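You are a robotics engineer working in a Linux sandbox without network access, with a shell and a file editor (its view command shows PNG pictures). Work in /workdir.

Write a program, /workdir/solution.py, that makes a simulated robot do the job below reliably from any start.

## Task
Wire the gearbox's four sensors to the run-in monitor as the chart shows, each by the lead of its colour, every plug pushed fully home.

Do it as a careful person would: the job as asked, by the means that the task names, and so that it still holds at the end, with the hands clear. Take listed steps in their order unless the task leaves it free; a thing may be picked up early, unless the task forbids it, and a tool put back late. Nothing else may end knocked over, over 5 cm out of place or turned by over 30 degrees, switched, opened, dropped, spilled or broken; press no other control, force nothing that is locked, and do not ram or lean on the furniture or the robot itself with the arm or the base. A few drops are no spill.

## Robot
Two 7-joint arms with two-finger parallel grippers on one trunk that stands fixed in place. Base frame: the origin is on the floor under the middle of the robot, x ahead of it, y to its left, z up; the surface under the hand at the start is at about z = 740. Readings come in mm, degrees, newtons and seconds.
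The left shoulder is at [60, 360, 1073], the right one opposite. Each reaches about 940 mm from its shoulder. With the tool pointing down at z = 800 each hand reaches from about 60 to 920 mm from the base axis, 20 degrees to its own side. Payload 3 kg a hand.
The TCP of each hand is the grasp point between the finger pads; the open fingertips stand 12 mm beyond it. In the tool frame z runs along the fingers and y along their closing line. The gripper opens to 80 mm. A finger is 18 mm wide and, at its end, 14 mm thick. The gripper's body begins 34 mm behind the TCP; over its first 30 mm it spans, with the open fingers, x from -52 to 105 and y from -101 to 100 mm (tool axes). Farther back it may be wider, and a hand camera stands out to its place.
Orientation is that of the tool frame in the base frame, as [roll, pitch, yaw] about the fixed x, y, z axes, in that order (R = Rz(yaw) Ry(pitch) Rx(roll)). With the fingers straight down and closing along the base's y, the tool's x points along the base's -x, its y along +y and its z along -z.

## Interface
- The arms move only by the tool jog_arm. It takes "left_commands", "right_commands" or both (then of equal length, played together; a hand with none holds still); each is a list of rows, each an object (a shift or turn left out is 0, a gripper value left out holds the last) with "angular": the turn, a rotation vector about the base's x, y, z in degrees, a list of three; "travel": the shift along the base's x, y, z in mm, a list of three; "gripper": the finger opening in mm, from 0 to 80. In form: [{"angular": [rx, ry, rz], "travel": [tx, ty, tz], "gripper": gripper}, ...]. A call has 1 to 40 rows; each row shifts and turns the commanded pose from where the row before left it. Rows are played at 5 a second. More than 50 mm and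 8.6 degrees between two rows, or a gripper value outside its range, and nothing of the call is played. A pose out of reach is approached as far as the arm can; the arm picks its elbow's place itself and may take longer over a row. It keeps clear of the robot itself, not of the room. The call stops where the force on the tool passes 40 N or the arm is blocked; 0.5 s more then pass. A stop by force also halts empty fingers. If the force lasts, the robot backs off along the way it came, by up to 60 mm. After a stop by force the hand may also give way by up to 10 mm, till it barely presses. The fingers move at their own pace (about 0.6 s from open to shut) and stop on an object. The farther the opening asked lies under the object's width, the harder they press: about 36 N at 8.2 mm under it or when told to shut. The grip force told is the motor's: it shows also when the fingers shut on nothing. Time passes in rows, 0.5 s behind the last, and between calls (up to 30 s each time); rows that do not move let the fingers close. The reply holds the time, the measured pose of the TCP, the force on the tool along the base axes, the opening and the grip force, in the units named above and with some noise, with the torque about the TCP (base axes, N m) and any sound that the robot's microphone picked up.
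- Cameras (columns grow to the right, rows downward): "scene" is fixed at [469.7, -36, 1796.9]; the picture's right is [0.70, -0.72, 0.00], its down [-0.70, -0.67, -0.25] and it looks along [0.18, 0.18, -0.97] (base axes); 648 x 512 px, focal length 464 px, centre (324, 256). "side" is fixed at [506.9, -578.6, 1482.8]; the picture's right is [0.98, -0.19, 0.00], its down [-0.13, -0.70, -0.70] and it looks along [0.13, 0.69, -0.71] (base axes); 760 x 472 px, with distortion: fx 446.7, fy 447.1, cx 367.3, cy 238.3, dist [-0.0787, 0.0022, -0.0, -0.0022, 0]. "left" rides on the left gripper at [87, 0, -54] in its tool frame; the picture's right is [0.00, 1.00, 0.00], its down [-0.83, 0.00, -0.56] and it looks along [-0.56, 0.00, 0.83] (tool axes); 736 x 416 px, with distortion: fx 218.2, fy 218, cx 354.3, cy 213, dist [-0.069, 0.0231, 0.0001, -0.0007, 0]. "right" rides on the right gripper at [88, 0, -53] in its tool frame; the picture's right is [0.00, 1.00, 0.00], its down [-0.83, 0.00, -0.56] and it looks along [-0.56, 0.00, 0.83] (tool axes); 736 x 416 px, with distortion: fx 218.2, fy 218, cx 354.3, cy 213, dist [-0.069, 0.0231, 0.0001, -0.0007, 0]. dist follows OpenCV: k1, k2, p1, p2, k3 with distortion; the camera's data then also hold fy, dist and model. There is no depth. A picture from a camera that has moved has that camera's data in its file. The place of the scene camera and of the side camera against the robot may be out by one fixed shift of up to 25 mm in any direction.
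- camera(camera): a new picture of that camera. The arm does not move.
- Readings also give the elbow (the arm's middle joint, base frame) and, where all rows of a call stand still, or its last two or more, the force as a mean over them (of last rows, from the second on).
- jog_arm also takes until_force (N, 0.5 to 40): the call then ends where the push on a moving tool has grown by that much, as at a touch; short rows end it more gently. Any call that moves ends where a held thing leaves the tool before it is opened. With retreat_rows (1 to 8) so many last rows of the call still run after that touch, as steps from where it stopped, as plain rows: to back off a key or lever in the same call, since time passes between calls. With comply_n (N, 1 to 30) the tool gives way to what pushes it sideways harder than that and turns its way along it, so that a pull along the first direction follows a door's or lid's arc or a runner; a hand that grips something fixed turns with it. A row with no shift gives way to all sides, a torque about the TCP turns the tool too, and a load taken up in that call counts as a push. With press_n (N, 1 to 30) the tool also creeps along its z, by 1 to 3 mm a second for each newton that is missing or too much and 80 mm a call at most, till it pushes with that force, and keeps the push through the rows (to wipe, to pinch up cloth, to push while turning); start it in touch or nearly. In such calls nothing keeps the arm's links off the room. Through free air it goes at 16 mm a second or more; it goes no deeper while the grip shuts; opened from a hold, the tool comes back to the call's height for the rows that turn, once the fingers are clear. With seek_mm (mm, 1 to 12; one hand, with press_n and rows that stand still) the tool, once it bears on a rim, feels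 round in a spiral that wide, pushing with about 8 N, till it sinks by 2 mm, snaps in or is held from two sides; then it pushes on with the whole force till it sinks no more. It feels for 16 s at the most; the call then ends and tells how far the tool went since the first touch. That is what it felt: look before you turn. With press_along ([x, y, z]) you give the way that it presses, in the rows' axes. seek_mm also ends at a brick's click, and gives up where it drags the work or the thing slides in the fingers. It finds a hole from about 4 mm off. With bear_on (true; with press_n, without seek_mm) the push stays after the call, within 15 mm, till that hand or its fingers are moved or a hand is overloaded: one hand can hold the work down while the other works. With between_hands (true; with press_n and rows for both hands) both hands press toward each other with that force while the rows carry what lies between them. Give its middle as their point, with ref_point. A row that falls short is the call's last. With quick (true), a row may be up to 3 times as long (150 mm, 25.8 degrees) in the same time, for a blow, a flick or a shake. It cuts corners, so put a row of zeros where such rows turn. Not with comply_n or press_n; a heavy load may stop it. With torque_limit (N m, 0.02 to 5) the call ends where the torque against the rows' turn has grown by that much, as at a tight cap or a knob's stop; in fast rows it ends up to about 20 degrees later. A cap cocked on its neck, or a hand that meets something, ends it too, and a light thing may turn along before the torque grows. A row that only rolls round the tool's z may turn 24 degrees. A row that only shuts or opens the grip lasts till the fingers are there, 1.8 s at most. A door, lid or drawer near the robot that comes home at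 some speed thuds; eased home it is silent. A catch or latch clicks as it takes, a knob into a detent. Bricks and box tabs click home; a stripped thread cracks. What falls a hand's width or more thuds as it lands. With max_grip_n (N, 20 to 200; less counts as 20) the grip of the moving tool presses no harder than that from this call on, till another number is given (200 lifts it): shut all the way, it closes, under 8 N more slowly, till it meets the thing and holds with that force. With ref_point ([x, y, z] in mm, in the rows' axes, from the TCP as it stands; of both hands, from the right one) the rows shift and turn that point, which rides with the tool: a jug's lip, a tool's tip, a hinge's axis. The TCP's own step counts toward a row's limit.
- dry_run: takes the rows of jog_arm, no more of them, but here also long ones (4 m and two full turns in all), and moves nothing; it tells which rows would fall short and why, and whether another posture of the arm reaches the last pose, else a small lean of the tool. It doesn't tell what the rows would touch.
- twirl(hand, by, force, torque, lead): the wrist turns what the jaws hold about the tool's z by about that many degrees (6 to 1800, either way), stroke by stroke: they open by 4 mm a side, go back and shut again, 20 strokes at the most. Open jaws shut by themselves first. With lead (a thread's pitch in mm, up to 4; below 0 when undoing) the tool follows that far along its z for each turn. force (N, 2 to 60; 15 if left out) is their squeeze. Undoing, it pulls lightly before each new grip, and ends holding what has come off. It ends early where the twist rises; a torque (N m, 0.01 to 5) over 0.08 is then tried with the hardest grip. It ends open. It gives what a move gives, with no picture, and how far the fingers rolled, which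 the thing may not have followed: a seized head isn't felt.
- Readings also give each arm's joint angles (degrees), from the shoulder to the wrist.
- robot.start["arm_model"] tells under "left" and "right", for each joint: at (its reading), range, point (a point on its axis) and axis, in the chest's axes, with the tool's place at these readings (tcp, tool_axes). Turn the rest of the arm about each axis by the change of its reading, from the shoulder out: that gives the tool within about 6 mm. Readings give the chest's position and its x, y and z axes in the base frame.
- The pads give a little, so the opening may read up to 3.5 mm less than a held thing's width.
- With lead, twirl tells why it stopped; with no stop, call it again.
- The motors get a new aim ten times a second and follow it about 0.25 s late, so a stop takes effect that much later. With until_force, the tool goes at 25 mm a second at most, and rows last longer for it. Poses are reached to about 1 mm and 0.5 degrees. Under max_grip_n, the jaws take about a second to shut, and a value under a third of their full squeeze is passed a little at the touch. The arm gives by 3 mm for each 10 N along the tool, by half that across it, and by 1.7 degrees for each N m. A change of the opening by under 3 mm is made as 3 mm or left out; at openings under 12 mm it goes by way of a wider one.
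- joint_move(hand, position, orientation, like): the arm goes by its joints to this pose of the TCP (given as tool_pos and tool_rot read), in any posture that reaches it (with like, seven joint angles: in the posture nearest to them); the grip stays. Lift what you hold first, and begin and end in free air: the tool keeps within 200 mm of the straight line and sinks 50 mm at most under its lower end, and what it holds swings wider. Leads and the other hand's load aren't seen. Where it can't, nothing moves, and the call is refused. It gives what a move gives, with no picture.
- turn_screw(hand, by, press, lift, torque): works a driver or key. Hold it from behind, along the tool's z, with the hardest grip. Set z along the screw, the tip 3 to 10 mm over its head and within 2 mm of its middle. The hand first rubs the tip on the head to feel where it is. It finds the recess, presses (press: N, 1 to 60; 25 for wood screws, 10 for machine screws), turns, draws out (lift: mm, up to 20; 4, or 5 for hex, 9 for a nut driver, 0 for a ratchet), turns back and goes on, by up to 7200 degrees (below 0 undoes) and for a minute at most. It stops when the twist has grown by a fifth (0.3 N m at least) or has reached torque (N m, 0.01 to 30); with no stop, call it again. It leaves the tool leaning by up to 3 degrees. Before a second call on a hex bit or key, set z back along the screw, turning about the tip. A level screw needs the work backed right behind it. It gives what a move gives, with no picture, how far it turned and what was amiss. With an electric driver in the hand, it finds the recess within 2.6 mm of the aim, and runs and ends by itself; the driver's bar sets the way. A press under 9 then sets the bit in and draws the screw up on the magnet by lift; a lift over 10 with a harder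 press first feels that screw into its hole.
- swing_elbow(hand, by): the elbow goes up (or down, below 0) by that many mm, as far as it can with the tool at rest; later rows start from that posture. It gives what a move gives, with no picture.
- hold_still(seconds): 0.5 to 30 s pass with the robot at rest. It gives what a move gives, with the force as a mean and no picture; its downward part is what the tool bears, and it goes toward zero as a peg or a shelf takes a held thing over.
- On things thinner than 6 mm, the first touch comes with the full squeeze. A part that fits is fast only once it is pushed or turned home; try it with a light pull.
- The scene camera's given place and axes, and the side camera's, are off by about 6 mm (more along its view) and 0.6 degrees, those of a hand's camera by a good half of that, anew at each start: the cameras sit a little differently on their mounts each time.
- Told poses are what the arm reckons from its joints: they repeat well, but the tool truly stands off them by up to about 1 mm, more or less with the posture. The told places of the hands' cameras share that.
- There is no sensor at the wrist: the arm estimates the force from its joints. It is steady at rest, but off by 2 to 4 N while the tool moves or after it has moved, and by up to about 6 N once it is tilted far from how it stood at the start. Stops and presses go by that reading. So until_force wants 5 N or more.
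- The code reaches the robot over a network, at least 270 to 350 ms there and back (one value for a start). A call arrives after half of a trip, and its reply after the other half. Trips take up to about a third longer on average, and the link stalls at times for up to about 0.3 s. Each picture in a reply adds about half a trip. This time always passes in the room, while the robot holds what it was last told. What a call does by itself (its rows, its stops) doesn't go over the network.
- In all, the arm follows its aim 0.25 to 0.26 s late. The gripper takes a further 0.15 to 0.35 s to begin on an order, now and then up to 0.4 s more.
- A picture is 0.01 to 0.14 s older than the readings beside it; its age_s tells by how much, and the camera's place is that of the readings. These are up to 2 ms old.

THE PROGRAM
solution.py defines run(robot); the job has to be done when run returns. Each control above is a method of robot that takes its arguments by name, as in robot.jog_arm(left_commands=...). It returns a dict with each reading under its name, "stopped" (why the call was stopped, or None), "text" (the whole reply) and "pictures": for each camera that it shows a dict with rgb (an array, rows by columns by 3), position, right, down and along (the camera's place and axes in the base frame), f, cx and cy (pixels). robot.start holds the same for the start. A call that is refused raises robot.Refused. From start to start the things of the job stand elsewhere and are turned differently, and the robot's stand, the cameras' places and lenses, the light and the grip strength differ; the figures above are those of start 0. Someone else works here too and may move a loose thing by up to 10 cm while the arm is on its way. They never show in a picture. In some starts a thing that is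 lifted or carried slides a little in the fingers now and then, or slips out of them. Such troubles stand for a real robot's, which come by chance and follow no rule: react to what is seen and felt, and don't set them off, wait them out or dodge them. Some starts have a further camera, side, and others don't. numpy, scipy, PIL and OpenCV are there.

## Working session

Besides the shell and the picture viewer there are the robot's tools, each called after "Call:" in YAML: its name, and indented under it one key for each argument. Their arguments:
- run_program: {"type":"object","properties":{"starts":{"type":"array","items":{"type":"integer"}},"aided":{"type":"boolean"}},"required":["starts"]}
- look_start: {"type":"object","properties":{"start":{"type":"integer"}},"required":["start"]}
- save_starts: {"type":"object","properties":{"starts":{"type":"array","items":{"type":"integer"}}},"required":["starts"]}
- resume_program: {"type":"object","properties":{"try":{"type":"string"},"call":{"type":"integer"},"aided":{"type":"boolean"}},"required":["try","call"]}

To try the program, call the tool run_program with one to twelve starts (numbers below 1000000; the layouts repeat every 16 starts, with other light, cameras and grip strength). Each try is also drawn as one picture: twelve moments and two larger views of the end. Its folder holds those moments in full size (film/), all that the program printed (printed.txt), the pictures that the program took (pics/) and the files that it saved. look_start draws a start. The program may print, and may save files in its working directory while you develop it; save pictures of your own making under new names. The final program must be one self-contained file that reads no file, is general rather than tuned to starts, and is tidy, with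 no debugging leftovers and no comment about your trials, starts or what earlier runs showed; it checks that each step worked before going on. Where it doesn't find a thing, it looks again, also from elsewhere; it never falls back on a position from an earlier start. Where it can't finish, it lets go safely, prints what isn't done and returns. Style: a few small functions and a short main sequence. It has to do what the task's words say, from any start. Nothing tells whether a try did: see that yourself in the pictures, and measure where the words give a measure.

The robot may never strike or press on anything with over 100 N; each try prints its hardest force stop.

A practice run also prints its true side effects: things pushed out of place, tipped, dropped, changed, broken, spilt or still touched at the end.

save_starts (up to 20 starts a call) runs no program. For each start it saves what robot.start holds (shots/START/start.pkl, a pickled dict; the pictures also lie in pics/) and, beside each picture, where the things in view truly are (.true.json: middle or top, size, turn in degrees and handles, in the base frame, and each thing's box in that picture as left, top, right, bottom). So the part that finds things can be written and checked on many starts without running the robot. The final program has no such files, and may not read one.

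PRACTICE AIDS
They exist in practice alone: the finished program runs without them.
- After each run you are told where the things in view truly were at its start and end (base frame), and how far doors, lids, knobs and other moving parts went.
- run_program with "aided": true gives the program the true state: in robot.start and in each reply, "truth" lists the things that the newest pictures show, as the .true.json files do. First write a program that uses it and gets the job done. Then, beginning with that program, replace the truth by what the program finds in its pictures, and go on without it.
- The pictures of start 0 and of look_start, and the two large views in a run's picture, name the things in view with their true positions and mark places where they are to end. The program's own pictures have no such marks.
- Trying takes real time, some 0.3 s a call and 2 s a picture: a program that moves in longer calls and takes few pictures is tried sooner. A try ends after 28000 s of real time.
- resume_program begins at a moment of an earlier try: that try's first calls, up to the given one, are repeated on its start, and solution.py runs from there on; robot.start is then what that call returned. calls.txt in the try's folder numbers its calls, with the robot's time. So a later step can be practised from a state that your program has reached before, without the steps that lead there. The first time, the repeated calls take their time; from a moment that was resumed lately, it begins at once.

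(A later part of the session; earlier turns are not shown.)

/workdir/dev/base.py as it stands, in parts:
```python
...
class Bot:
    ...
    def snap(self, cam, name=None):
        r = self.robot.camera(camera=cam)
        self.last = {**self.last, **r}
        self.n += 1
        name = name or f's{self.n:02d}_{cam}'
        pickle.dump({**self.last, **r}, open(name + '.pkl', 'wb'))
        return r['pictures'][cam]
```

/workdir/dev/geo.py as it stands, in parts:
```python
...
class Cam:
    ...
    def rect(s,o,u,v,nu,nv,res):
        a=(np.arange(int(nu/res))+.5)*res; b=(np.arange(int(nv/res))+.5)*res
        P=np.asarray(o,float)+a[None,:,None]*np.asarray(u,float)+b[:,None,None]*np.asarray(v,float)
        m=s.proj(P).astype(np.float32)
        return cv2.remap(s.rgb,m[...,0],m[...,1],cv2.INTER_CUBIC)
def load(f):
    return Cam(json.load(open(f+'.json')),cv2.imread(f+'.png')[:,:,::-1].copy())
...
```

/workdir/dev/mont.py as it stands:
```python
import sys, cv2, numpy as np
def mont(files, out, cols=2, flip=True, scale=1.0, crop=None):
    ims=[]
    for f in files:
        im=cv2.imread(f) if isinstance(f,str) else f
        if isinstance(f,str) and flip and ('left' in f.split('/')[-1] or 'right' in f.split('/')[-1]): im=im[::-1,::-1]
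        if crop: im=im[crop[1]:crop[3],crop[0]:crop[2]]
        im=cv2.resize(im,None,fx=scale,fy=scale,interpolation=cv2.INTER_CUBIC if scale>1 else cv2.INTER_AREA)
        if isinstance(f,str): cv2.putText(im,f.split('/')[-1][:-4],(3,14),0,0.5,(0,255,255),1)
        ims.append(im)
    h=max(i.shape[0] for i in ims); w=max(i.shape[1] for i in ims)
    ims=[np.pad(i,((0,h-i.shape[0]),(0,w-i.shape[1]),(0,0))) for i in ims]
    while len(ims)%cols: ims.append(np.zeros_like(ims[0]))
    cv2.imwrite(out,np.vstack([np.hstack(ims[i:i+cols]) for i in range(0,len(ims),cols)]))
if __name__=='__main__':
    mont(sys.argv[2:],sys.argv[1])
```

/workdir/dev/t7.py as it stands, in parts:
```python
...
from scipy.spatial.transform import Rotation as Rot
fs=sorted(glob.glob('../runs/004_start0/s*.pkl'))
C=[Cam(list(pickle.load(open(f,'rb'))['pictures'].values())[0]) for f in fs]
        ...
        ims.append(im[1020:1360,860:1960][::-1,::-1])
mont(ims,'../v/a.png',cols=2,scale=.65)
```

Call:
run_program:
  starts: [0]
  aided: true

```text
start 0: the program ran to its end; ended at 126 s after 92 calls; force stops 0; side effects: none; picture: runs/007_start0/film.png
truly, at the start (base frame, mm): red lead middle [574.0, 77.0, 743.0]; red plug middle [614.0, 358.0, 747.0], turned -8.0 degrees; red plug middle [535.0, -205.0, 747.0], turned -8.0 degrees; blue lead middle [611.0, 174.0, 743.0]; blue plug middle [647.0, 457.0, 747.0], turned -7.0 degrees; blue plug middle [576.0, -108.0, 747.0], turned -7.0 degrees; yellow lead middle [493.0, 22.0, 743.0]; yellow plug middle [535.0, 304.0, 747.0], turned -8.0 degrees; yellow plug middle [451.0, -259.0, 747.0], turned -8.0 degrees; green lead middle [463.0, 125.0, 743.0]; green plug middle [496.0, 408.0, 747.0], turned -6.0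 degrees; green plug middle [430.0, -158.0, 747.0], turned -6.0 degrees
truly, at the end (base frame, mm): red lead middle [574.0, 77.0, 743.0]; red plug middle [614.0, 358.0, 747.0], turned -8.0 degrees; red plug middle [535.0, -205.0, 747.0], turned -8.0 degrees; blue lead middle [611.0, 174.0, 743.0]; blue plug middle [647.0, 457.0, 747.0], turned -7.0 degrees; blue plug middle [576.0, -108.0, 747.0], turned -7.0 degrees; yellow lead middle [552.0, 93.0, 756.0]; yellow plug middle [669.0, 270.0, 785.0], turned -83.0 degrees; yellow plug middle [669.0, -88.0, 785.0], turned 97.0 degrees; green lead middle [462.0, 125.0, 743.0]; green plug middle [496.0, 408.0, 747.0], turned -6.0 degrees; green plug middle [430.0, -158.0, 747.0], turned -6.0 degrees
0, 747.0], [432.0, -135.0, 747.0]], 'top_z': 747.0}, {'name': 'green plug', 'centre': [496.0, 408.0, 747.0], 'size': [15.0, 15.0, 50.0], 'yaw': -6.0, 'tilt': 90, 'foot_top_z': [737.0, 757.0]}, {'name': 'green plug', 'centre': [430.0, -158.0, 747.0], 'size': [15.0, 15.0, 50.0], 'yaw': -6.0, 'tilt': 90, 'foot_top_z': [737.0, 757.0]}]
down [539.9, 337.1, 755.5] [-180.0, 30.1, -113.0] F [-2.1, 0.0, 0.2] w 39.9 0.0 [] ['truth']
shut [539.8, 337.6, 755.5] [-180.0, 30.1, -113.4] F [-1.5, -0.5, -0.5] w 12.9 36.4 [] ['truth']
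up [541.0, 338.6, 805.4] [-180.0, 30.1, -112.9] F [-2.5, 0.6, -1.2] w 12.9 35.8 [] ['truth']
front [614.2, 268.5, 808.6] [-179.8, 30.2, -179.7] F [-1.9, 1.7, 0.5] w 12.9 35.9 [] ['truth']
near [643.4, 269.7, 792.5] [180.0, 29.8, 180.0] F [-1.3, 1.7, 0.4] w 12.9 36.1 [] ['truth']
in0 [644.4, 269.4, 792.7] [180.0, 29.8, 180.0] F [-1.5, 1.8, 0.7] w 12.9 36.1 [] ['truth']
in1 [645.8, 269.6, 792.5] [180.0, 29.8, -179.9] F [-1.6, 0.3, 1.0] w 12.9 35.7 [] ['truth']
in2 [647.3, 269.2, 792.4] [180.0, 29.8, 180.0] F [-2.2, 0.0, 0.1] w 12.9 36.1 [] ['truth']
in3 [649.1, 269.6, 792.6] [180.0, 29.8, -179.9] F [-3.2, 0.4, -0.2] w 12.9 36.1 [] ['truth']
in4 [649.3, 269.7, 792.9] [-180.0, 29.7, -180.0] F [-5.9, 0.4, 0.2] w 12.9 35.7 [] ['truth']
in5 [650.8, 270.3, 793.2] [-180.0, 29.7, -179.9] F [-6.4, -0.3, -1.0] w 12.9 35.9 [] ['truth']
in6 [651.0, 270.3, 793.2] [179.9, 29.7, -180.0] F [-8.4, -0.1, -0.7] w 12.9 36.2 [] ['truth']
in7 [652.2, 270.3, 793.3] [179.9, 29.6, -179.9] F [-11.3, 1.3, 1.1] w 12.9 36.2 [] ['truth']
in8 [652.7, 270.3, 793.3] [179.9, 29.6, -180.0] F [-14.9, 1.5, 1.9] w 12.9 36.0 [] ['truth']
in9 [653.1, 270.3, 793.1] [179.9, 29.5, -179.9] F [-17.1, 1.9, 2.1] w 12.9 36.2 [] ['truth']
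in10 [653.6, 270.4, 793.3] [179.9, 29.4, 180.0] F [-21.1, 1.4, 2.4] w 12.9 35.6 [] ['truth']
in11 [655.7, 270.3, 793.4] [179.9, 29.5, 180.0] F [-18.3, 0.3, 2.2] w 12.9 35.5 [] ['truth']
in12 [656.5, 270.3, 793.1] [179.8, 29.4, -180.0] F [-21.9, 1.6, 3.0] w 12.9 36.1 ['heard: snap'] ['heard', 'truth']
in13 [657.9, 270.5, 793.0] [179.8, 29.3, -180.0] F [-22.7, 1.3, 3.8] w 12.9 36.2 [] ['truth']
in14 [657.9, 270.5, 793.1] [179.8, 29.2, -180.0] F [-26.5, 1.9, 4.2] w 12.9 36.0 [] ['truth']
in15 [657.9, 270.5, 793.1] [179.8, 29.1, -180.0] F [-30.4, 3.0, 5.0] w 12.9 35.8 [] ['truth']
back [658.0, 270.5, 793.1] [179.8, 29.1, -180.0] F [-26.1, 2.8, 4.1] w 12.9 36.1 [] ['truth']
open [657.9, 270.5, 793.1] [179.8, 29.0, 180.0] F [-2.9, 0.4, 0.2] w 34.0 0.0 [] ['truth']
```

```bash
cd /workdir; head -24 runs/007_start0/printed.txt | cut -c1-140; P=runs/007_start0/pics; ls $P/*.png | xargs -n1 basename | tr '\n' ' '; python3 - <<'EOF'
import sys,glob; sys.path.insert(0,'dev')
from mont import mont
f=sorted(glob.glob('runs/007_start0/pics/*right.png'))[1:]
mont([f[i] for i in (1,2,3,5,6,7,8,10)],'v/a.png',cols=2,crop=(140,20,620,300),scale=1.5)
EOF
```

```text
down [453.4, -248.4, 755.7] [-179.9, 29.9, 82.0] F [0.2, -0.2, 2.3] w 39.9 0.0 [] ['truth']
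shut [453.2, -248.2, 756.0] [-179.9, 29.8, 82.0] F [0.2, -0.1, 2.0] w 12.9 35.9 [] ['truth']
up [451.5, -247.8, 805.1] [180.0, 30.4, 82.0] F [-0.5, 0.0, 0.7] w 12.9 36.2 [] ['truth']
front [616.0, -89.8, 808.4] [-179.8, 29.7, 180.0] F [1.6, -0.3, -3.9] w 12.9 36.0 [] ['truth']
near [643.3, -88.3, 793.5] [179.8, 30.1, -179.7] F [1.3, -0.4, -3.8] w 12.9 35.7 [] ['truth']
in0 [644.7, -88.2, 793.4] [179.9, 30.1, -179.7] F [0.9, -0.7, -4.1] w 12.9 36.2 [] ['truth']
in1 [646.1, -88.5, 793.0] [179.9, 30.1, -179.7] F [0.6, -1.4, -3.8] w 12.9 35.5 [] ['truth']
in2 [647.5, -88.6, 793.2] [179.9, 30.1, -179.7] F [0.4, -1.2, -3.8] w 12.9 35.9 [] ['truth']
in3 [649.0, -88.5, 793.2] [179.9, 30.1, -179.7] F [0.2, -0.7, -4.1] w 12.9 35.3 [] ['truth']
in4 [650.2, -88.4, 793.2] [179.9, 30.1, -179.7] F [-0.8, 0.2, -3.5] w 12.9 35.5 [] ['truth']
in5 [651.2, -87.9, 793.3] [179.9, 30.0, -179.6] F [-2.7, 1.8, -3.0] w 12.9 36.2 [] ['truth']
in6 [652.0, -87.9, 793.3] [179.8, 30.0, -179.6] F [-4.1, 1.6, -2.4] w 12.9 36.2 [] ['truth']
in7 [653.0, -87.8, 793.3] [179.9, 30.0, -179.7] F [-5.6, 0.1, -2.0] w 12.9 36.3 [] ['truth']
in8 [653.9, -88.0, 793.4] [179.8, 29.9, -179.7] F [-8.5, 0.9, -1.6] w 12.9 36.2 [] ['truth']
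in9 [654.1, -88.0, 793.4] [179.9, 29.8, -179.7] F [-10.5, 0.6, -1.4] w 12.9 36.1 [] ['truth']
in10 [655.3, -87.7, 793.5] [179.9, 29.7, -179.7] F [-13.6, -0.2, -0.4] w 12.9 36.5 [] ['truth']
in11 [656.3, -87.9, 793.2] [179.9, 29.7, -179.7] F [-14.7, -0.2, -0.1] w 12.9 35.8 [] ['truth']
in12 [658.2, -87.9, 793.4] [179.9, 29.7, -179.7] F [-14.3, -0.2, 0.6] w 12.9 35.7 ['heard: snap'] ['heard', 'truth']
in13 [658.5, -87.8, 793.5] [179.9, 29.6, -179.7] F [-16.3, -2.1, 1.6] w 12.9 36.0 [] ['truth']
in14 [658.5, -87.8, 793.6] [180.0, 29.5, -179.7] F [-21.0, -2.8, 2.7] w 12.9 35.8 [] ['truth']
in15 [658.6, -87.8, 793.6] [180.0, 29.3, -179.7] F [-24.9, -3.3, 3.5] w 12.9 35.8 [] ['truth']
back [658.6, -87.9, 793.6] [179.9, 29.4, -179.7] F [-18.3, -1.4, 2.1] w 12.9 36.2 [] ['truth']
open [658.6, -87.9, 793.7] [179.9, 29.3, -179.7] F [-0.4, -0.1, -1.7] w 34.0 0.0 [] ['truth']
[{'name': 'red lead', 'centre': [574.0, 77.0, 743.0], 'corners': [[611.0, 336.0, 747.0], [611.0, 336.0, 747.0], [538.0, -183.0, 747.0], [538
000_left.png 000_right.png 000_scene.png 000_side.png 005_right.png 008_right.png 011_right.png 013_right.png 016_right.png 018_right.png 022_right.png 023_side.png 044_right.png 048_right.png 051_right.png 055_right.png 057_scene.png 062_left.png 065_left.png 068_left.png 070_left.png 072_left.png 075_left.png 078_left.png 079_side.png 100_left.png 104_left.png 107_left.png 111_left.png 
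```

View /workdir/v/a.png

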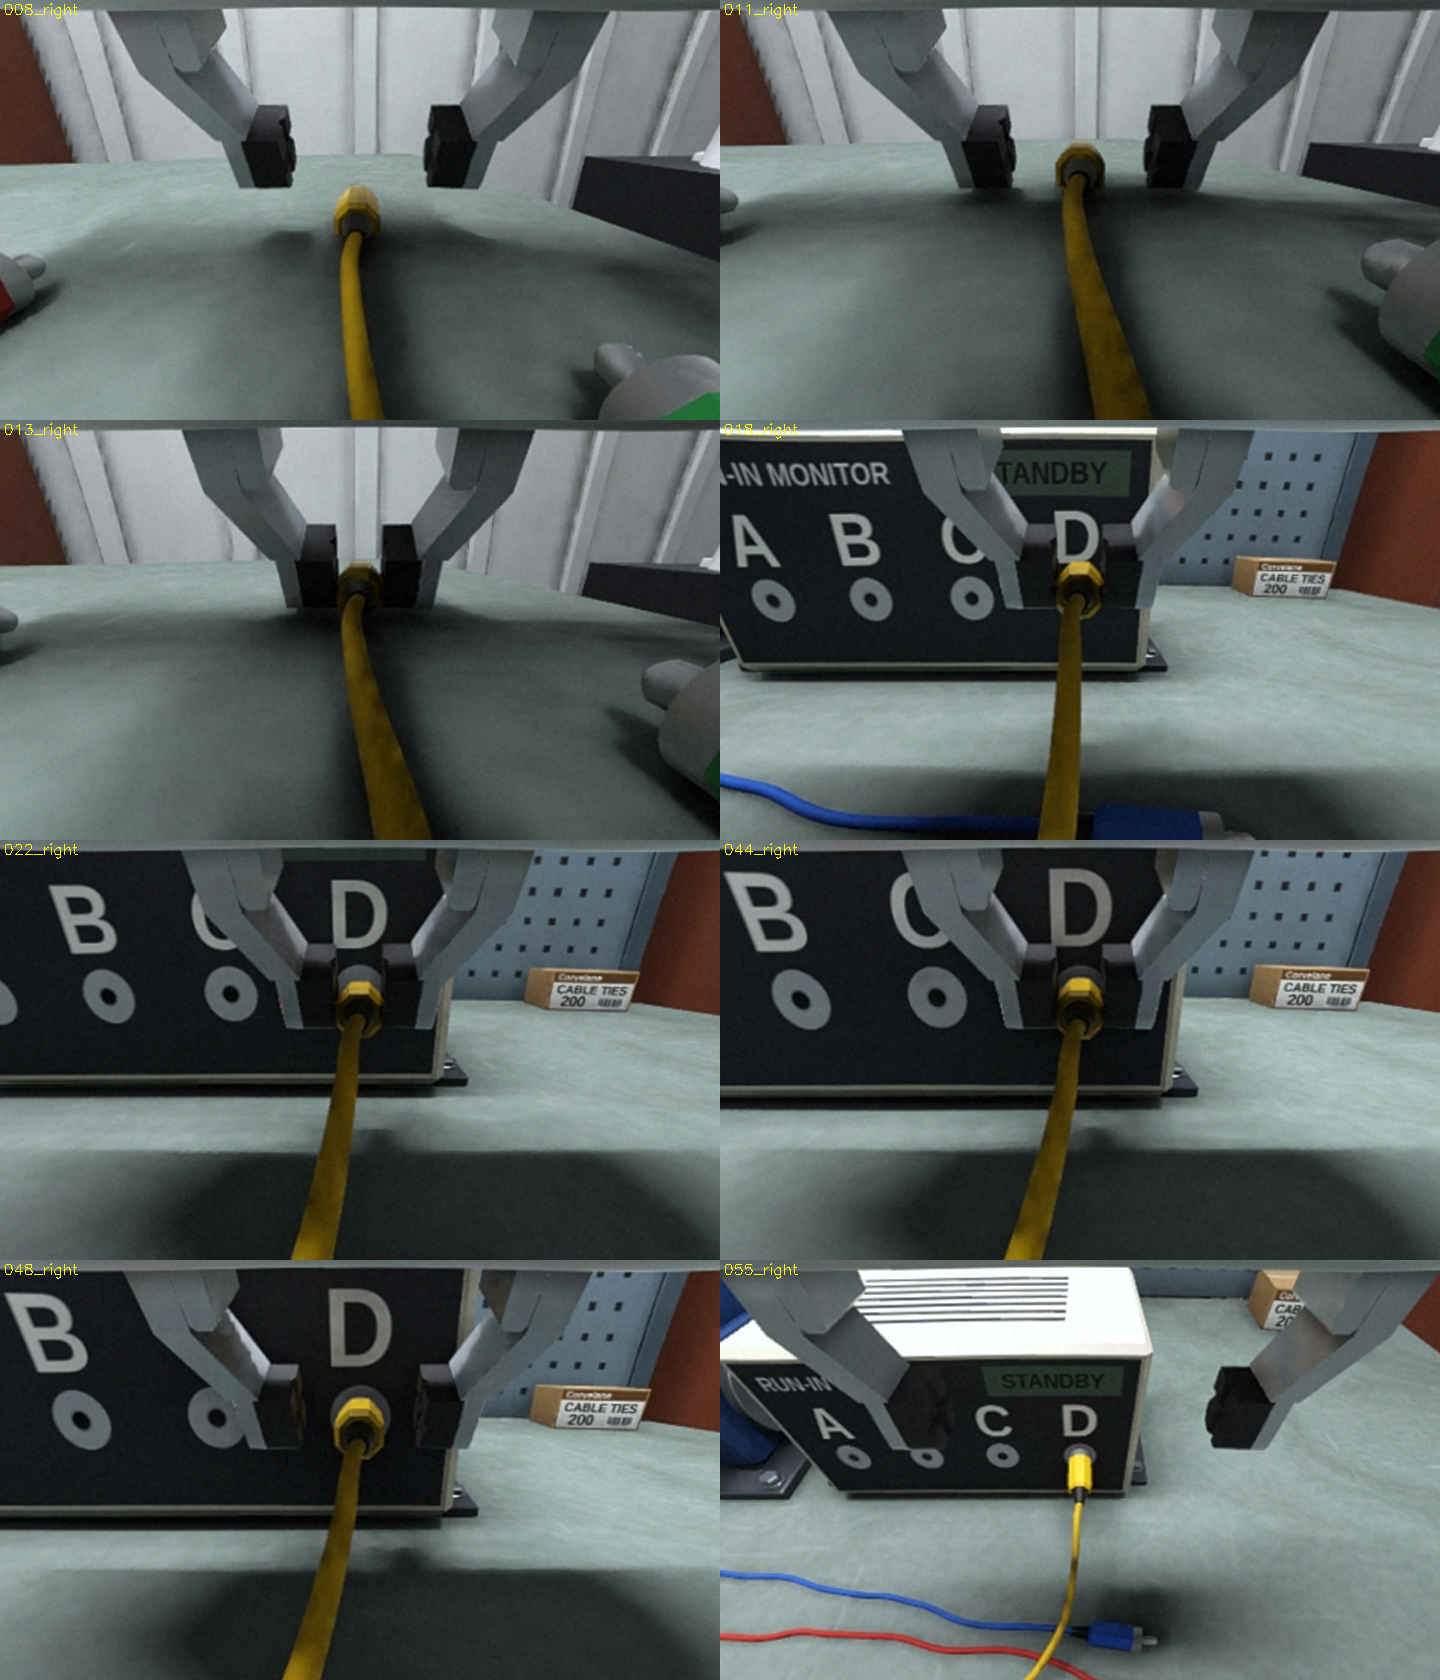

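```bash
cd /workdir; python3 - <<'EOF'
import sys,glob,cv2; sys.path.insert(0,'dev')
from mont import mont
P='runs/007_start0/'
print(sorted(glob.glob(P+'film/*')))
a=cv2.imread(P+'pics/057_scene.png')[80:496,0:648]; b=cv2.imread(P+'pics/079_side.png')[0:416,0:736]
mont([a,b,P+'pics/062_left.png',P+'pics/078_left.png',P+'pics/107_left.png',P+'pics/111_left.png'],'v/a.png',cols=2)
EOF
```

```text
['runs/007_start0/film/00_0s.png', 'runs/007_start0/film/01_17s.png', 'runs/007_start0/film/02_29s.png', 'runs/007_start0/film/03_41s.png', 'runs/007_start0/film/04_53s.png', 'runs/007_start0/film/05_64s.png', 'runs/007_start0/film/06_68s.png', 'runs/007_start0/film/07_80s.png', 'runs/007_start0/film/08_93s.png', 'runs/007_start0/film/09_104s.png', 'runs/007_start0/film/10_117s.png', 'runs/007_start0/film/11_126s.png']
```

View /workdir/v/a.png

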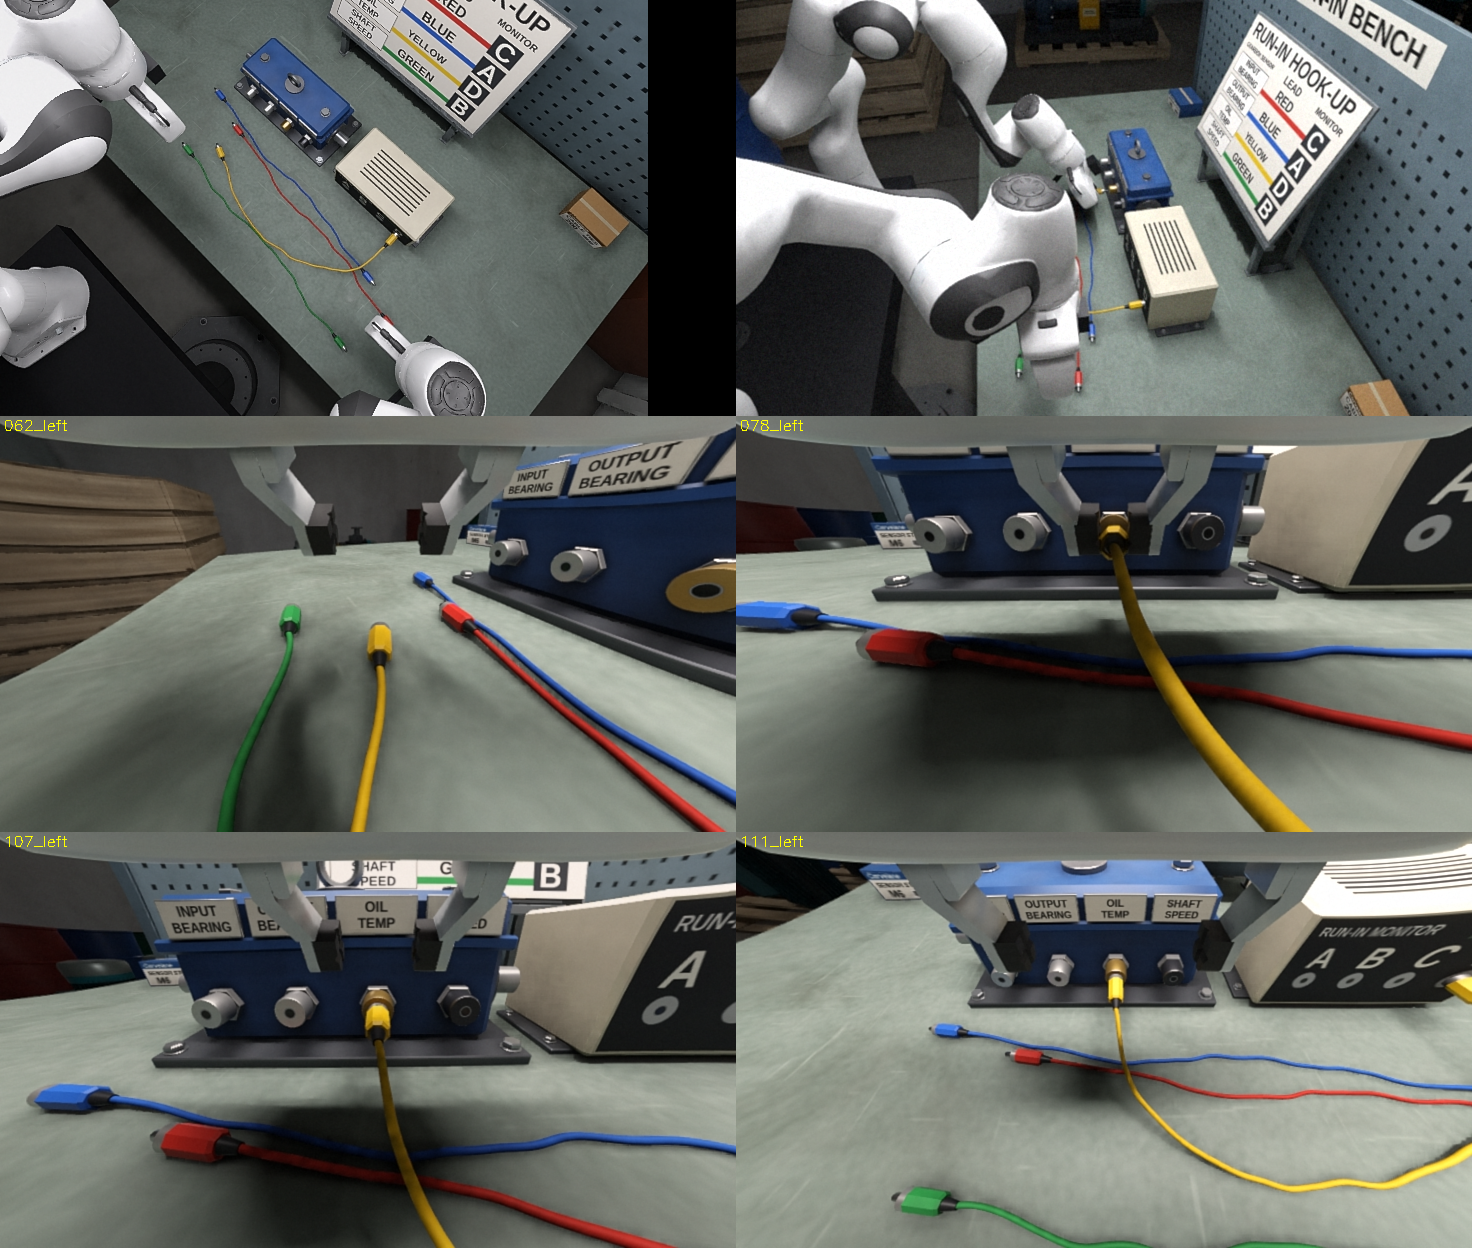

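```bash
cd /workdir/dev; cat > t9.py <<'EOF'
from geo import *
from mont import mont
import glob, copy
from scipy.spatial.transform import Rotation as Rot
ba=pickle.load(open('ba0.pkl','rb'))
def corr(c,x):
    d=copy.copy(c); d.p=c.p+x[:3]@c.R; d.R=Rot.from_rotvec(x[3:6],degrees=True).as_matrix().T@c.R; return d
fs=sorted(glob.glob('../runs/004_start0/s*.pkl'))
C=[corr(Cam(list(pickle.load(open(f,'rb'))['pictures'].values())[0]),ba['right' if i<12 else 'left']) for i,f in enumerate(fs)]
L0=corr(load('../shots/0/pics/000_left'),ba['left']); R0=corr(load('../shots/0/pics/000_right'),ba['right'])
def view(c,o,u,v,nu,nv,res=0.5):
    im=(255*(c.rect(o,u,v,nu,nv,res)[:,:,::-1]/255.)**.7).astype(np.uint8).copy()
    iu,iv=np.argmax(np.abs(u)),np.argmax(np.abs(v))
    for a in range(0,nu,20):
        cv2.line(im,(int(a/res),0),(int(a/res),im.shape[0]),(0,0,255) if a%100==0 else (90,90,160),1); cv2.putText(im,str(o[iu]+u[iu]*a),(int(a/res)+2,10),0,.35,(0,255,255))
    for a in range(0,nv,20):
        cv2.line(im,(0,int(a/res)),(im.shape[1],int(a/res)),(90,90,160),1); cv2.putText(im,str(o[iv]+v[iv]*a),(0,int(a/res)-2),0,.35,(0,255,255))
    return im
ims=[view(L0,[880,470,862],[0,-1,0],[-1,0,0],340,220),view(R0,[880,160,858],[0,-1,0],[-1,0,0],340,220),
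view(L0,[880,470,747],[0,-1,0],[-1,0,0],340,220),view(R0,[880,160,744],[0,-1,0],[-1,0,0],340,220),
view(C[12],[710,470,920],[0,-1,0],[0,0,-1],340,200),view(R0,[684,160,920],[0,-1,0],[0,0,-1],340,200)]
mont(ims,'../v/a.png',cols=2)
EOF
python3 t9.py
```

```text
(no output)
```

View /workdir/v/a.png

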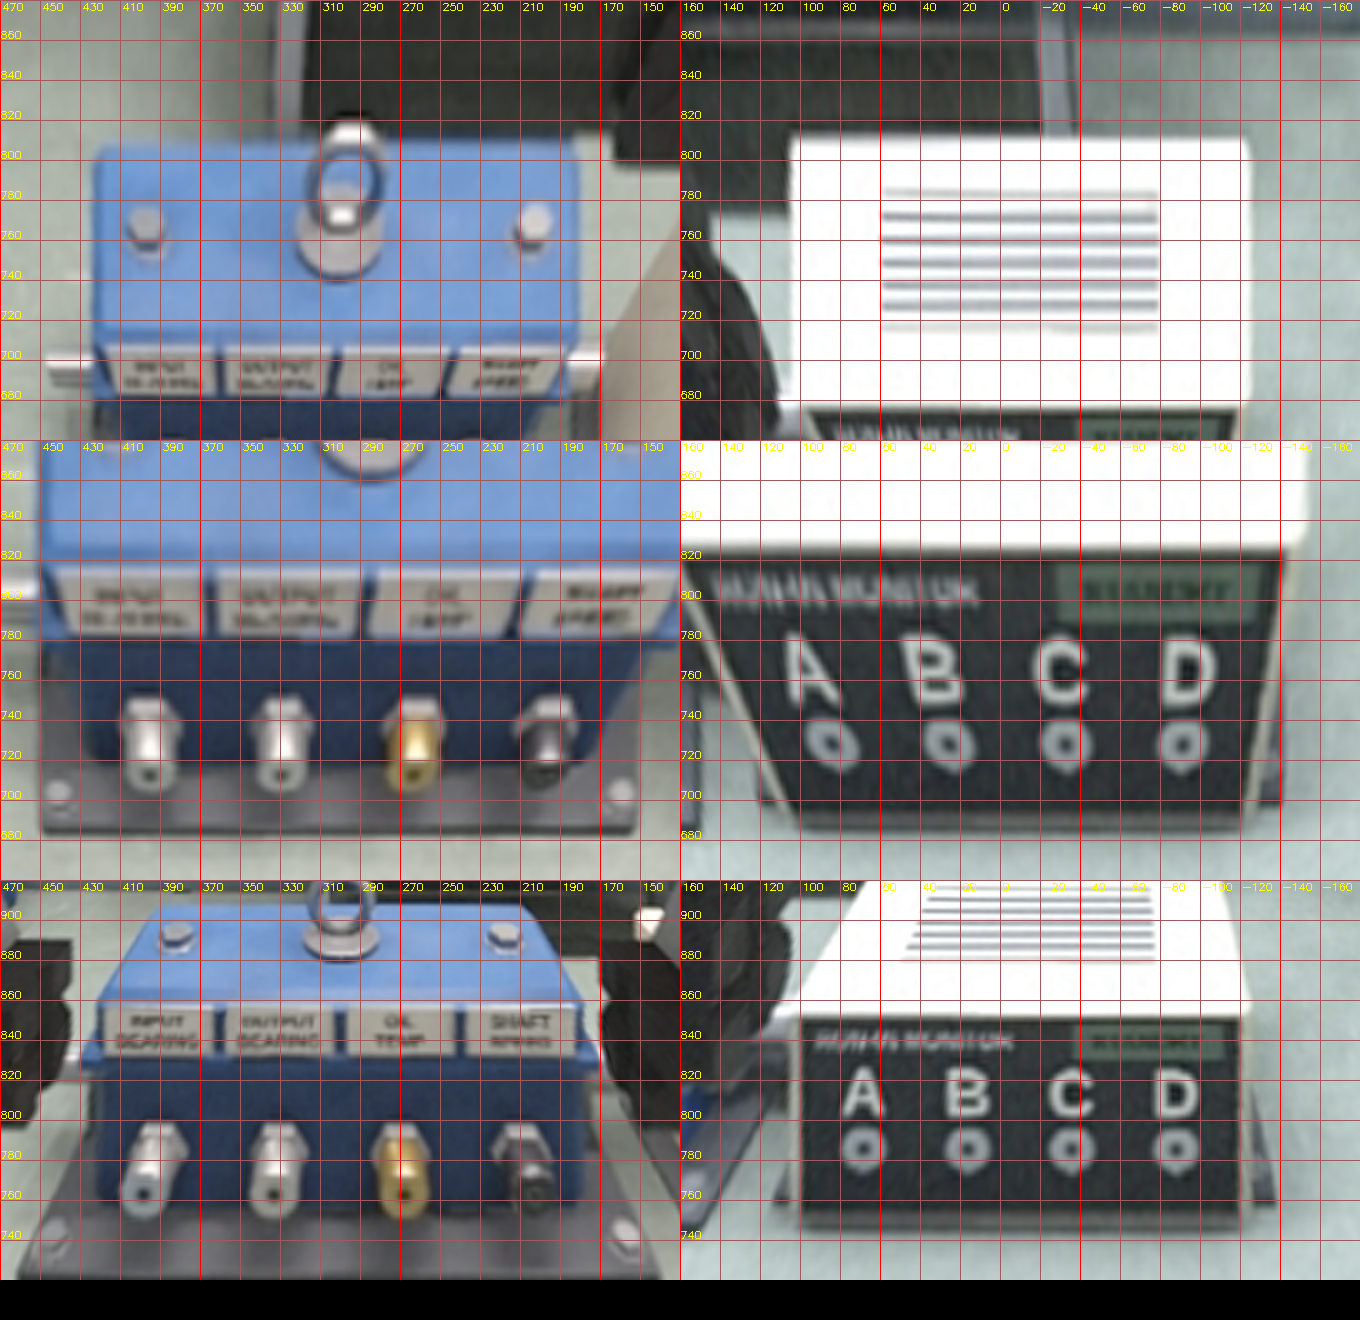

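```bash
cd /workdir/dev; cat > t10.py <<'EOF'
from geo import *
from mont import mont
import json
def rectsum(m,h,w): return cv2.boxFilter(m,-1,(w,h))
res=4
def coarse(cams):
    G=0;M=0
    for c in cams:
        im=c.rect([1100,700,860],[0,-1,0],[-1,0,0],1200,600,res).astype(np.float32)
        r,g,b=im[...,0],im[...,1],im[...,2]
        blue=((b>1.25*g)&(b>1.8*r)&(b>50)).astype(np.float32)
        t=c.rect([600,400,740],[0,-1,0],[-1,0,0],600,150,res).astype(np.float32).reshape(-1,3); t=np.median(t,0)
        beige=((r/t[0]>1.3)&(r/t[0]>0.98*b/t[2])).astype(np.float32)
        def sc(m,h,w,k=6):
            i=rectsum(m,h,w); o=(rectsum(m,h+2*k,w+2*k)*(h+2*k)*(w+2*k)-i*h*w)/((h+2*k)*(w+2*k)-h*w)
            return i-o
        G=G+sc(blue,25,61); M=M+sc(beige,33,57)
    out=[]
    for S,d in ((G,75),(M,64)):
        i,j=np.unravel_index(S.argmax(),S.shape); out.append((1100-(i+.5)*res-d,700-(j+.5)*res,round(float(S.max()),2)))
    return out
rig={}
for s in range(16):
    O=[]
    for k in (0,16,32):
        d=pickle.load(open(f'../shots/{s+k}/start.pkl','rb'))
        O.append(coarse([Cam(d['pictures'][h]) for h in ('left','right')]))
    print(s,O)
    rig[s]=np.median(np.array(O),0)
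pickle.dump(rig,open('rig.pkl','wb'))
EOF
python3 t10.py
```

```text
0 [[(np.float64(679.0), np.float64(302.0), 1.01), (np.float64(670.0), np.float64(-6.0), 1.04)], [(np.float64(683.0), np.float64(298.0), 1.42), (np.float64(674.0), np.float64(-14.0), 1.47)], [(np.float64(683.0), np.float64(302.0), 1.36), (np.float64(678.0), np.float64(-18.0), 1.31)]]
1 [[(np.float64(683.0), np.float64(246.0), 1.46), (np.float64(678.0), np.float64(-66.0), 1.47)], [(np.float64(691.0), np.float64(246.0), 1.16), (np.float64(686.0), np.float64(-62.0), 1.21)], [(np.float64(679.0), np.float64(254.0), 1.36), (np.float64(674.0), np.float64(-50.0), 1.53)]]
2 [[(np.float64(679.0), np.float64(146.0), 1.37), (np.float64(674.0), np.float64(-162.0), 1.69)], [(np.float64(687.0), np.float64(146.0), 1.49), (np.float64(682.0), np.float64(-158.0), 1.63)], [(np.float64(687.0), np.float64(150.0), 1.44), (np.float64(682.0), np.float64(-162.0), 1.46)]]
3 [[(np.float64(739.0), np.float64(250.0), 1.39), (np.float64(734.0), np.float64(-58.0), 1.69)], [(np.float64(731.0), np.float64(254.0), 1.4), (np.float64(730.0), np.float64(-66.0), 1.67)], [(np.float64(735.0), np.float64(250.0), 1.37), (np.float64(730.0), np.float64(-62.0), 1.31)]]
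4 [[(np.float64(635.0), np.float64(154.0), 1.46), (np.float64(634.0), np.float64(-154.0), 1.52)], [(np.float64(635.0), np.float64(146.0), 1.46), (np.float64(634.0), np.float64(-162.0), 1.58)], [(np.float64(631.0), np.float64(154.0), 1.3), (np.float64(626.0), np.float64(-162.0), 1.34)]]
5 [[(np.float64(727.0), np.float64(250.0), 1.13), (np.float64(734.0), np.float64(-54.0), 1.41)], [(np.float64(735.0), np.float64(250.0), 1.47), (np.float64(734.0), np.float64(-62.0), 1.68)], [(np.float64(735.0), np.float64(246.0), 1.42), (np.float64(738.0), np.float64(-66.0), 0.78)]]
6 [[(np.float64(791.0), np.float64(250.0), 1.42), (np.float64(778.0), np.float64(-58.0), 1.19)], [(np.float64(779.0), np.float64(250.0), 1.31), (np.float64(774.0), np.float64(-66.0), 0.93)], [(np.float64(783.0), np.float64(250.0), 1.03), (np.float64(778.0), np.float64(-58.0), 1.29)]]
7 [[(np.float64(783.0), np.float64(346.0), 0.88), (np.float64(762.0), np.float64(38.0), 1.34)], [(np.float64(783.0), np.float64(350.0), 1.1), (np.float64(774.0), np.float64(38.0), 0.75)], [(np.float64(783.0), np.float64(350.0), 1.44), (np.float64(774.0), np.float64(34.0), 1.04)]]
8 [[(np.float64(587.0), np.float64(150.0), 1.51), (np.float64(586.0), np.float64(-154.0), 1.58)], [(np.float64(587.0), np.float64(146.0), 1.4), (np.float64(586.0), np.float64(-162.0), 1.6)], [(np.float64(583.0), np.float64(154.0), 1.37), (np.float64(582.0), np.float64(-158.0), 1.28)]]
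9 [[(np.float64(683.0), np.float64(254.0), 1.45), (np.float64(678.0), np.float64(-66.0), 1.29)], [(np.float64(683.0), np.float64(254.0), 1.5), (np.float64(682.0), np.float64(-54.0), 1.23)], [(np.float64(687.0), np.float64(254.0), 1.31), (np.float64(686.0), np.float64(-50.0), 1.53)]]
10 [[(np.float64(679.0), np.float64(302.0), 1.37), (np.float64(678.0), np.float64(-10.0), 1.65)], [(np.float64(679.0), np.float64(298.0), 1.37), (np.float64(678.0), np.float64(-10.0), 1.52)], [(np.float64(683.0), np.float64(302.0), 1.52), (np.float64(682.0), np.float64(-6.0), 1.63)]]
11 [[(np.float64(635.0), np.float64(254.0), 1.51), (np.float64(630.0), np.float64(-54.0), 1.51)], [(np.float64(639.0), np.float64(250.0), 1.35), (np.float64(634.0), np.float64(-62.0), 1.52)], [(np.float64(639.0), np.float64(250.0), 1.49), (np.float64(634.0), np.float64(-62.0), 1.64)]]
12 [[(np.float64(635.0), np.float64(298.0), 1.42), (np.float64(626.0), np.float64(-10.0), 1.54)], [(np.float64(635.0), np.float64(294.0), 1.37), (np.float64(630.0), np.float64(-18.0), 1.5)], [(np.float64(631.0), np.float64(302.0), 1.48), (np.float64(630.0), np.float64(-6.0), 1.57)]]
13 [[(np.float64(683.0), np.float64(146.0), 1.46), (np.float64(682.0), np.float64(-162.0), 1.61)], [(np.float64(687.0), np.float64(146.0), 1.37), (np.float64(682.0), np.float64(-166.0), 1.65)], [(np.float64(683.0), np.float64(146.0), 1.36), (np.float64(674.0), np.float64(-166.0), 0.86)]]
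14 [[(np.float64(787.0), np.float64(202.0), 1.19), (np.float64(778.0), np.float64(-114.0), 1.49)], [(np.float64(779.0), np.float64(194.0), 1.48), (np.float64(774.0), np.float64(-114.0), 1.73)], [(np.float64(783.0), np.float64(194.0), 1.28), (np.float64(782.0), np.float64(-114.0), 1.4)]]
15 [[(np.float64(635.0), np.float64(198.0), 1.51), (np.float64(634.0), np.float64(-106.0), 1.58)], [(np.float64(627.0), np.float64(198.0), 1.39), (np.float64(634.0), np.float64(-110.0), 1.66)], [(np.float64(631.0), np.float64(202.0), 1.41), (np.float64(630.0), np.float64(-106.0), 1.61)]]/workdir/dev/t10.py:13: RuntimeWarning: divide by zero encountered in divide
  beige=((r/t[0]>1.3)&(r/t[0]>0.98*b/t[2])).astype(np.float32)
/workdir/dev/t10.py:13: RuntimeWarning: invalid value encountered in divide
  beige=((r/t[0]>1.3)&(r/t[0]>0.98*b/t[2])).astype(np.float32)
```

```bash
cd /workdir/dev; cat > t11.py <<'EOF'
from geo import *
from mont import mont
import json
rig=pickle.load(open('rig.pkl','rb'))
RIG={s:(round((r[0][0]-35)/50)*50+35,round(r[0][1]/50)*50) for s,r in rig.items()}
print(RIG); pickle.dump(RIG,open('RIG.pkl','wb'))
ims=[]
for s in range(16):
    x0,y0=RIG[s]; res=1.3
    best=None
    for k in (0,16,32):
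        d=pickle.load(open(f'../shots/{s+k}/start.pkl','rb'))
        c=Cam(d['pictures']['scene']); im=c.rect([x0+40,y0+280,745],[0,-1,0],[-1,0,0],900,380,res)[:,:,::-1]
        n=(im.min(2)>190).sum()
        if best is None or n<best[0]: best=(n,im)
    im=(255*(best[1]/255.)**.75).astype(np.uint8).copy()
    seen={}
    for k in (0,16,32):
      for c in ['scene','left','right','side']:
        try:
          for t in json.load(open(f'../shots/{s+k}/pics/000_{c}.true.json'))['things']:
            if 'plug' in t['name']: seen[(t['name'],tuple(t['centre']))]=t
        except FileNotFoundError: pass
    print(s,len(seen),' '.join(f"{k[0][0]}({k[1][0]-x0:.0f},{k[1][1]-y0+(0 if k[1][1]-y0>-155 else 310):.0f})" for k in sorted(seen,key=lambda k:(k[1][1]-y0<-155,k[1][0]))))
    cv2.putText(im,f'{s} {RIG[s]}',(3,im.shape[0]-8),0,.6,(0,255,255),2)
    ims.append(im)
mont(ims[:8],'../v/a.png',cols=2); mont(ims[8:],'../v/b.png',cols=2)
EOF
python3 t11.py
```

```text
{0: (685, 300), 1: (685, 250), 2: (685, 150), 3: (735, 250), 4: (635, 150), 5: (735, 250), 6: (785, 250), 7: (785, 350), 8: (585, 150), 9: (685, 250), 10: (685, 300), 11: (635, 250), 12: (635, 300), 13: (685, 150), 14: (785, 200), 15: (635, 200)}
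0 8 g(-189,108) y(-150,4) r(-71,58) b(-38,157) g(-255,-148) y(-234,-249) r(-150,-195) b(-109,-98)
1 8 g(-177,134) y(-159,41) r(-97,107) b(-44,179) g(-216,-124) y(-208,-217) b(-111,-76) r(-14,-145)
2 10 g(-240,16) r(-130,39) y(-88,216) b(-82,126) g(-223,-243) y(-157,-31) y(-156,-31) r(-125,-216) b(-51,-133) b(-51,-132)
3 8 g(-154,215) b(-127,31) y(-113,11) r(-78,34) y(-280,-212) b(-214,-221) g(-200,-43) r(-67,-225)
4 8 g(-210,128) r(-185,27) b(-114,96) y(-54,233) g(-204,-131) y(-127,-21) r(-126,-229) b(-91,-125)
5 8 y(-158,70) b(-106,69) r(-71,59) g(-55,210) y(-144,-190) g(-133,-35) b(-103,-186) r(-41,-199)
6 8 y(-131,97) g(-127,219) b(-69,98) r(-44,5) b(-112,-158) r(-92,-250) y(-50,-150) g(-23,-17)
7 8 g(-290,161) y(-153,180) b(-60,26) r(-33,19) g(-175,-86) b(-122,-225) y(-28,-65) r(10,-239)
8 8 y(-275,40) g(-233,120) r(-82,28) b(-49,176) g(-281,-137) y(-183,-195) b(-73,-72) r(18,-219)
9 8 y(-177,3) g(-123,240) b(-86,73) r(-43,140) y(-281,-247) g(-180,-16) b(-70,-186) r(-13,-119)
10 8 g(-270,94) y(-165,1) b(-104,192) r(-73,64) y(-190,-258) g(-158,-153) b(-81,-67) r(11,-189)
11 10 g(-270,74) g(-269,74) y(-152,127) b(-96,53) r(-52,98) r(-51,98) g(-279,-185) b(-196,-194) y(-129,-127) r(-57,-161)
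12 8 g(-272,146) y(-126,103) r(-57,32) b(-54,198) g(-229,-112) y(-147,-156) b(-118,-58) r(-93,-226)
13 8 r(-135,14) g(-80,103) y(-27,11) b(8,233) r(-83,-243) g(-70,-151) y(-36,-234) b(-21,-26)
14 8 b(-234,20) g(-161,209) y(-95,183) r(-47,57) g(-214,-48) b(-210,-217) y(-150,-75) r(-120,-198)
15 8 g(-223,152) y(-117,168) b(-57,22) r(-52,99) g(-213,-108) y(-164,-77) b(-133,-197) r(-61,-158)
```

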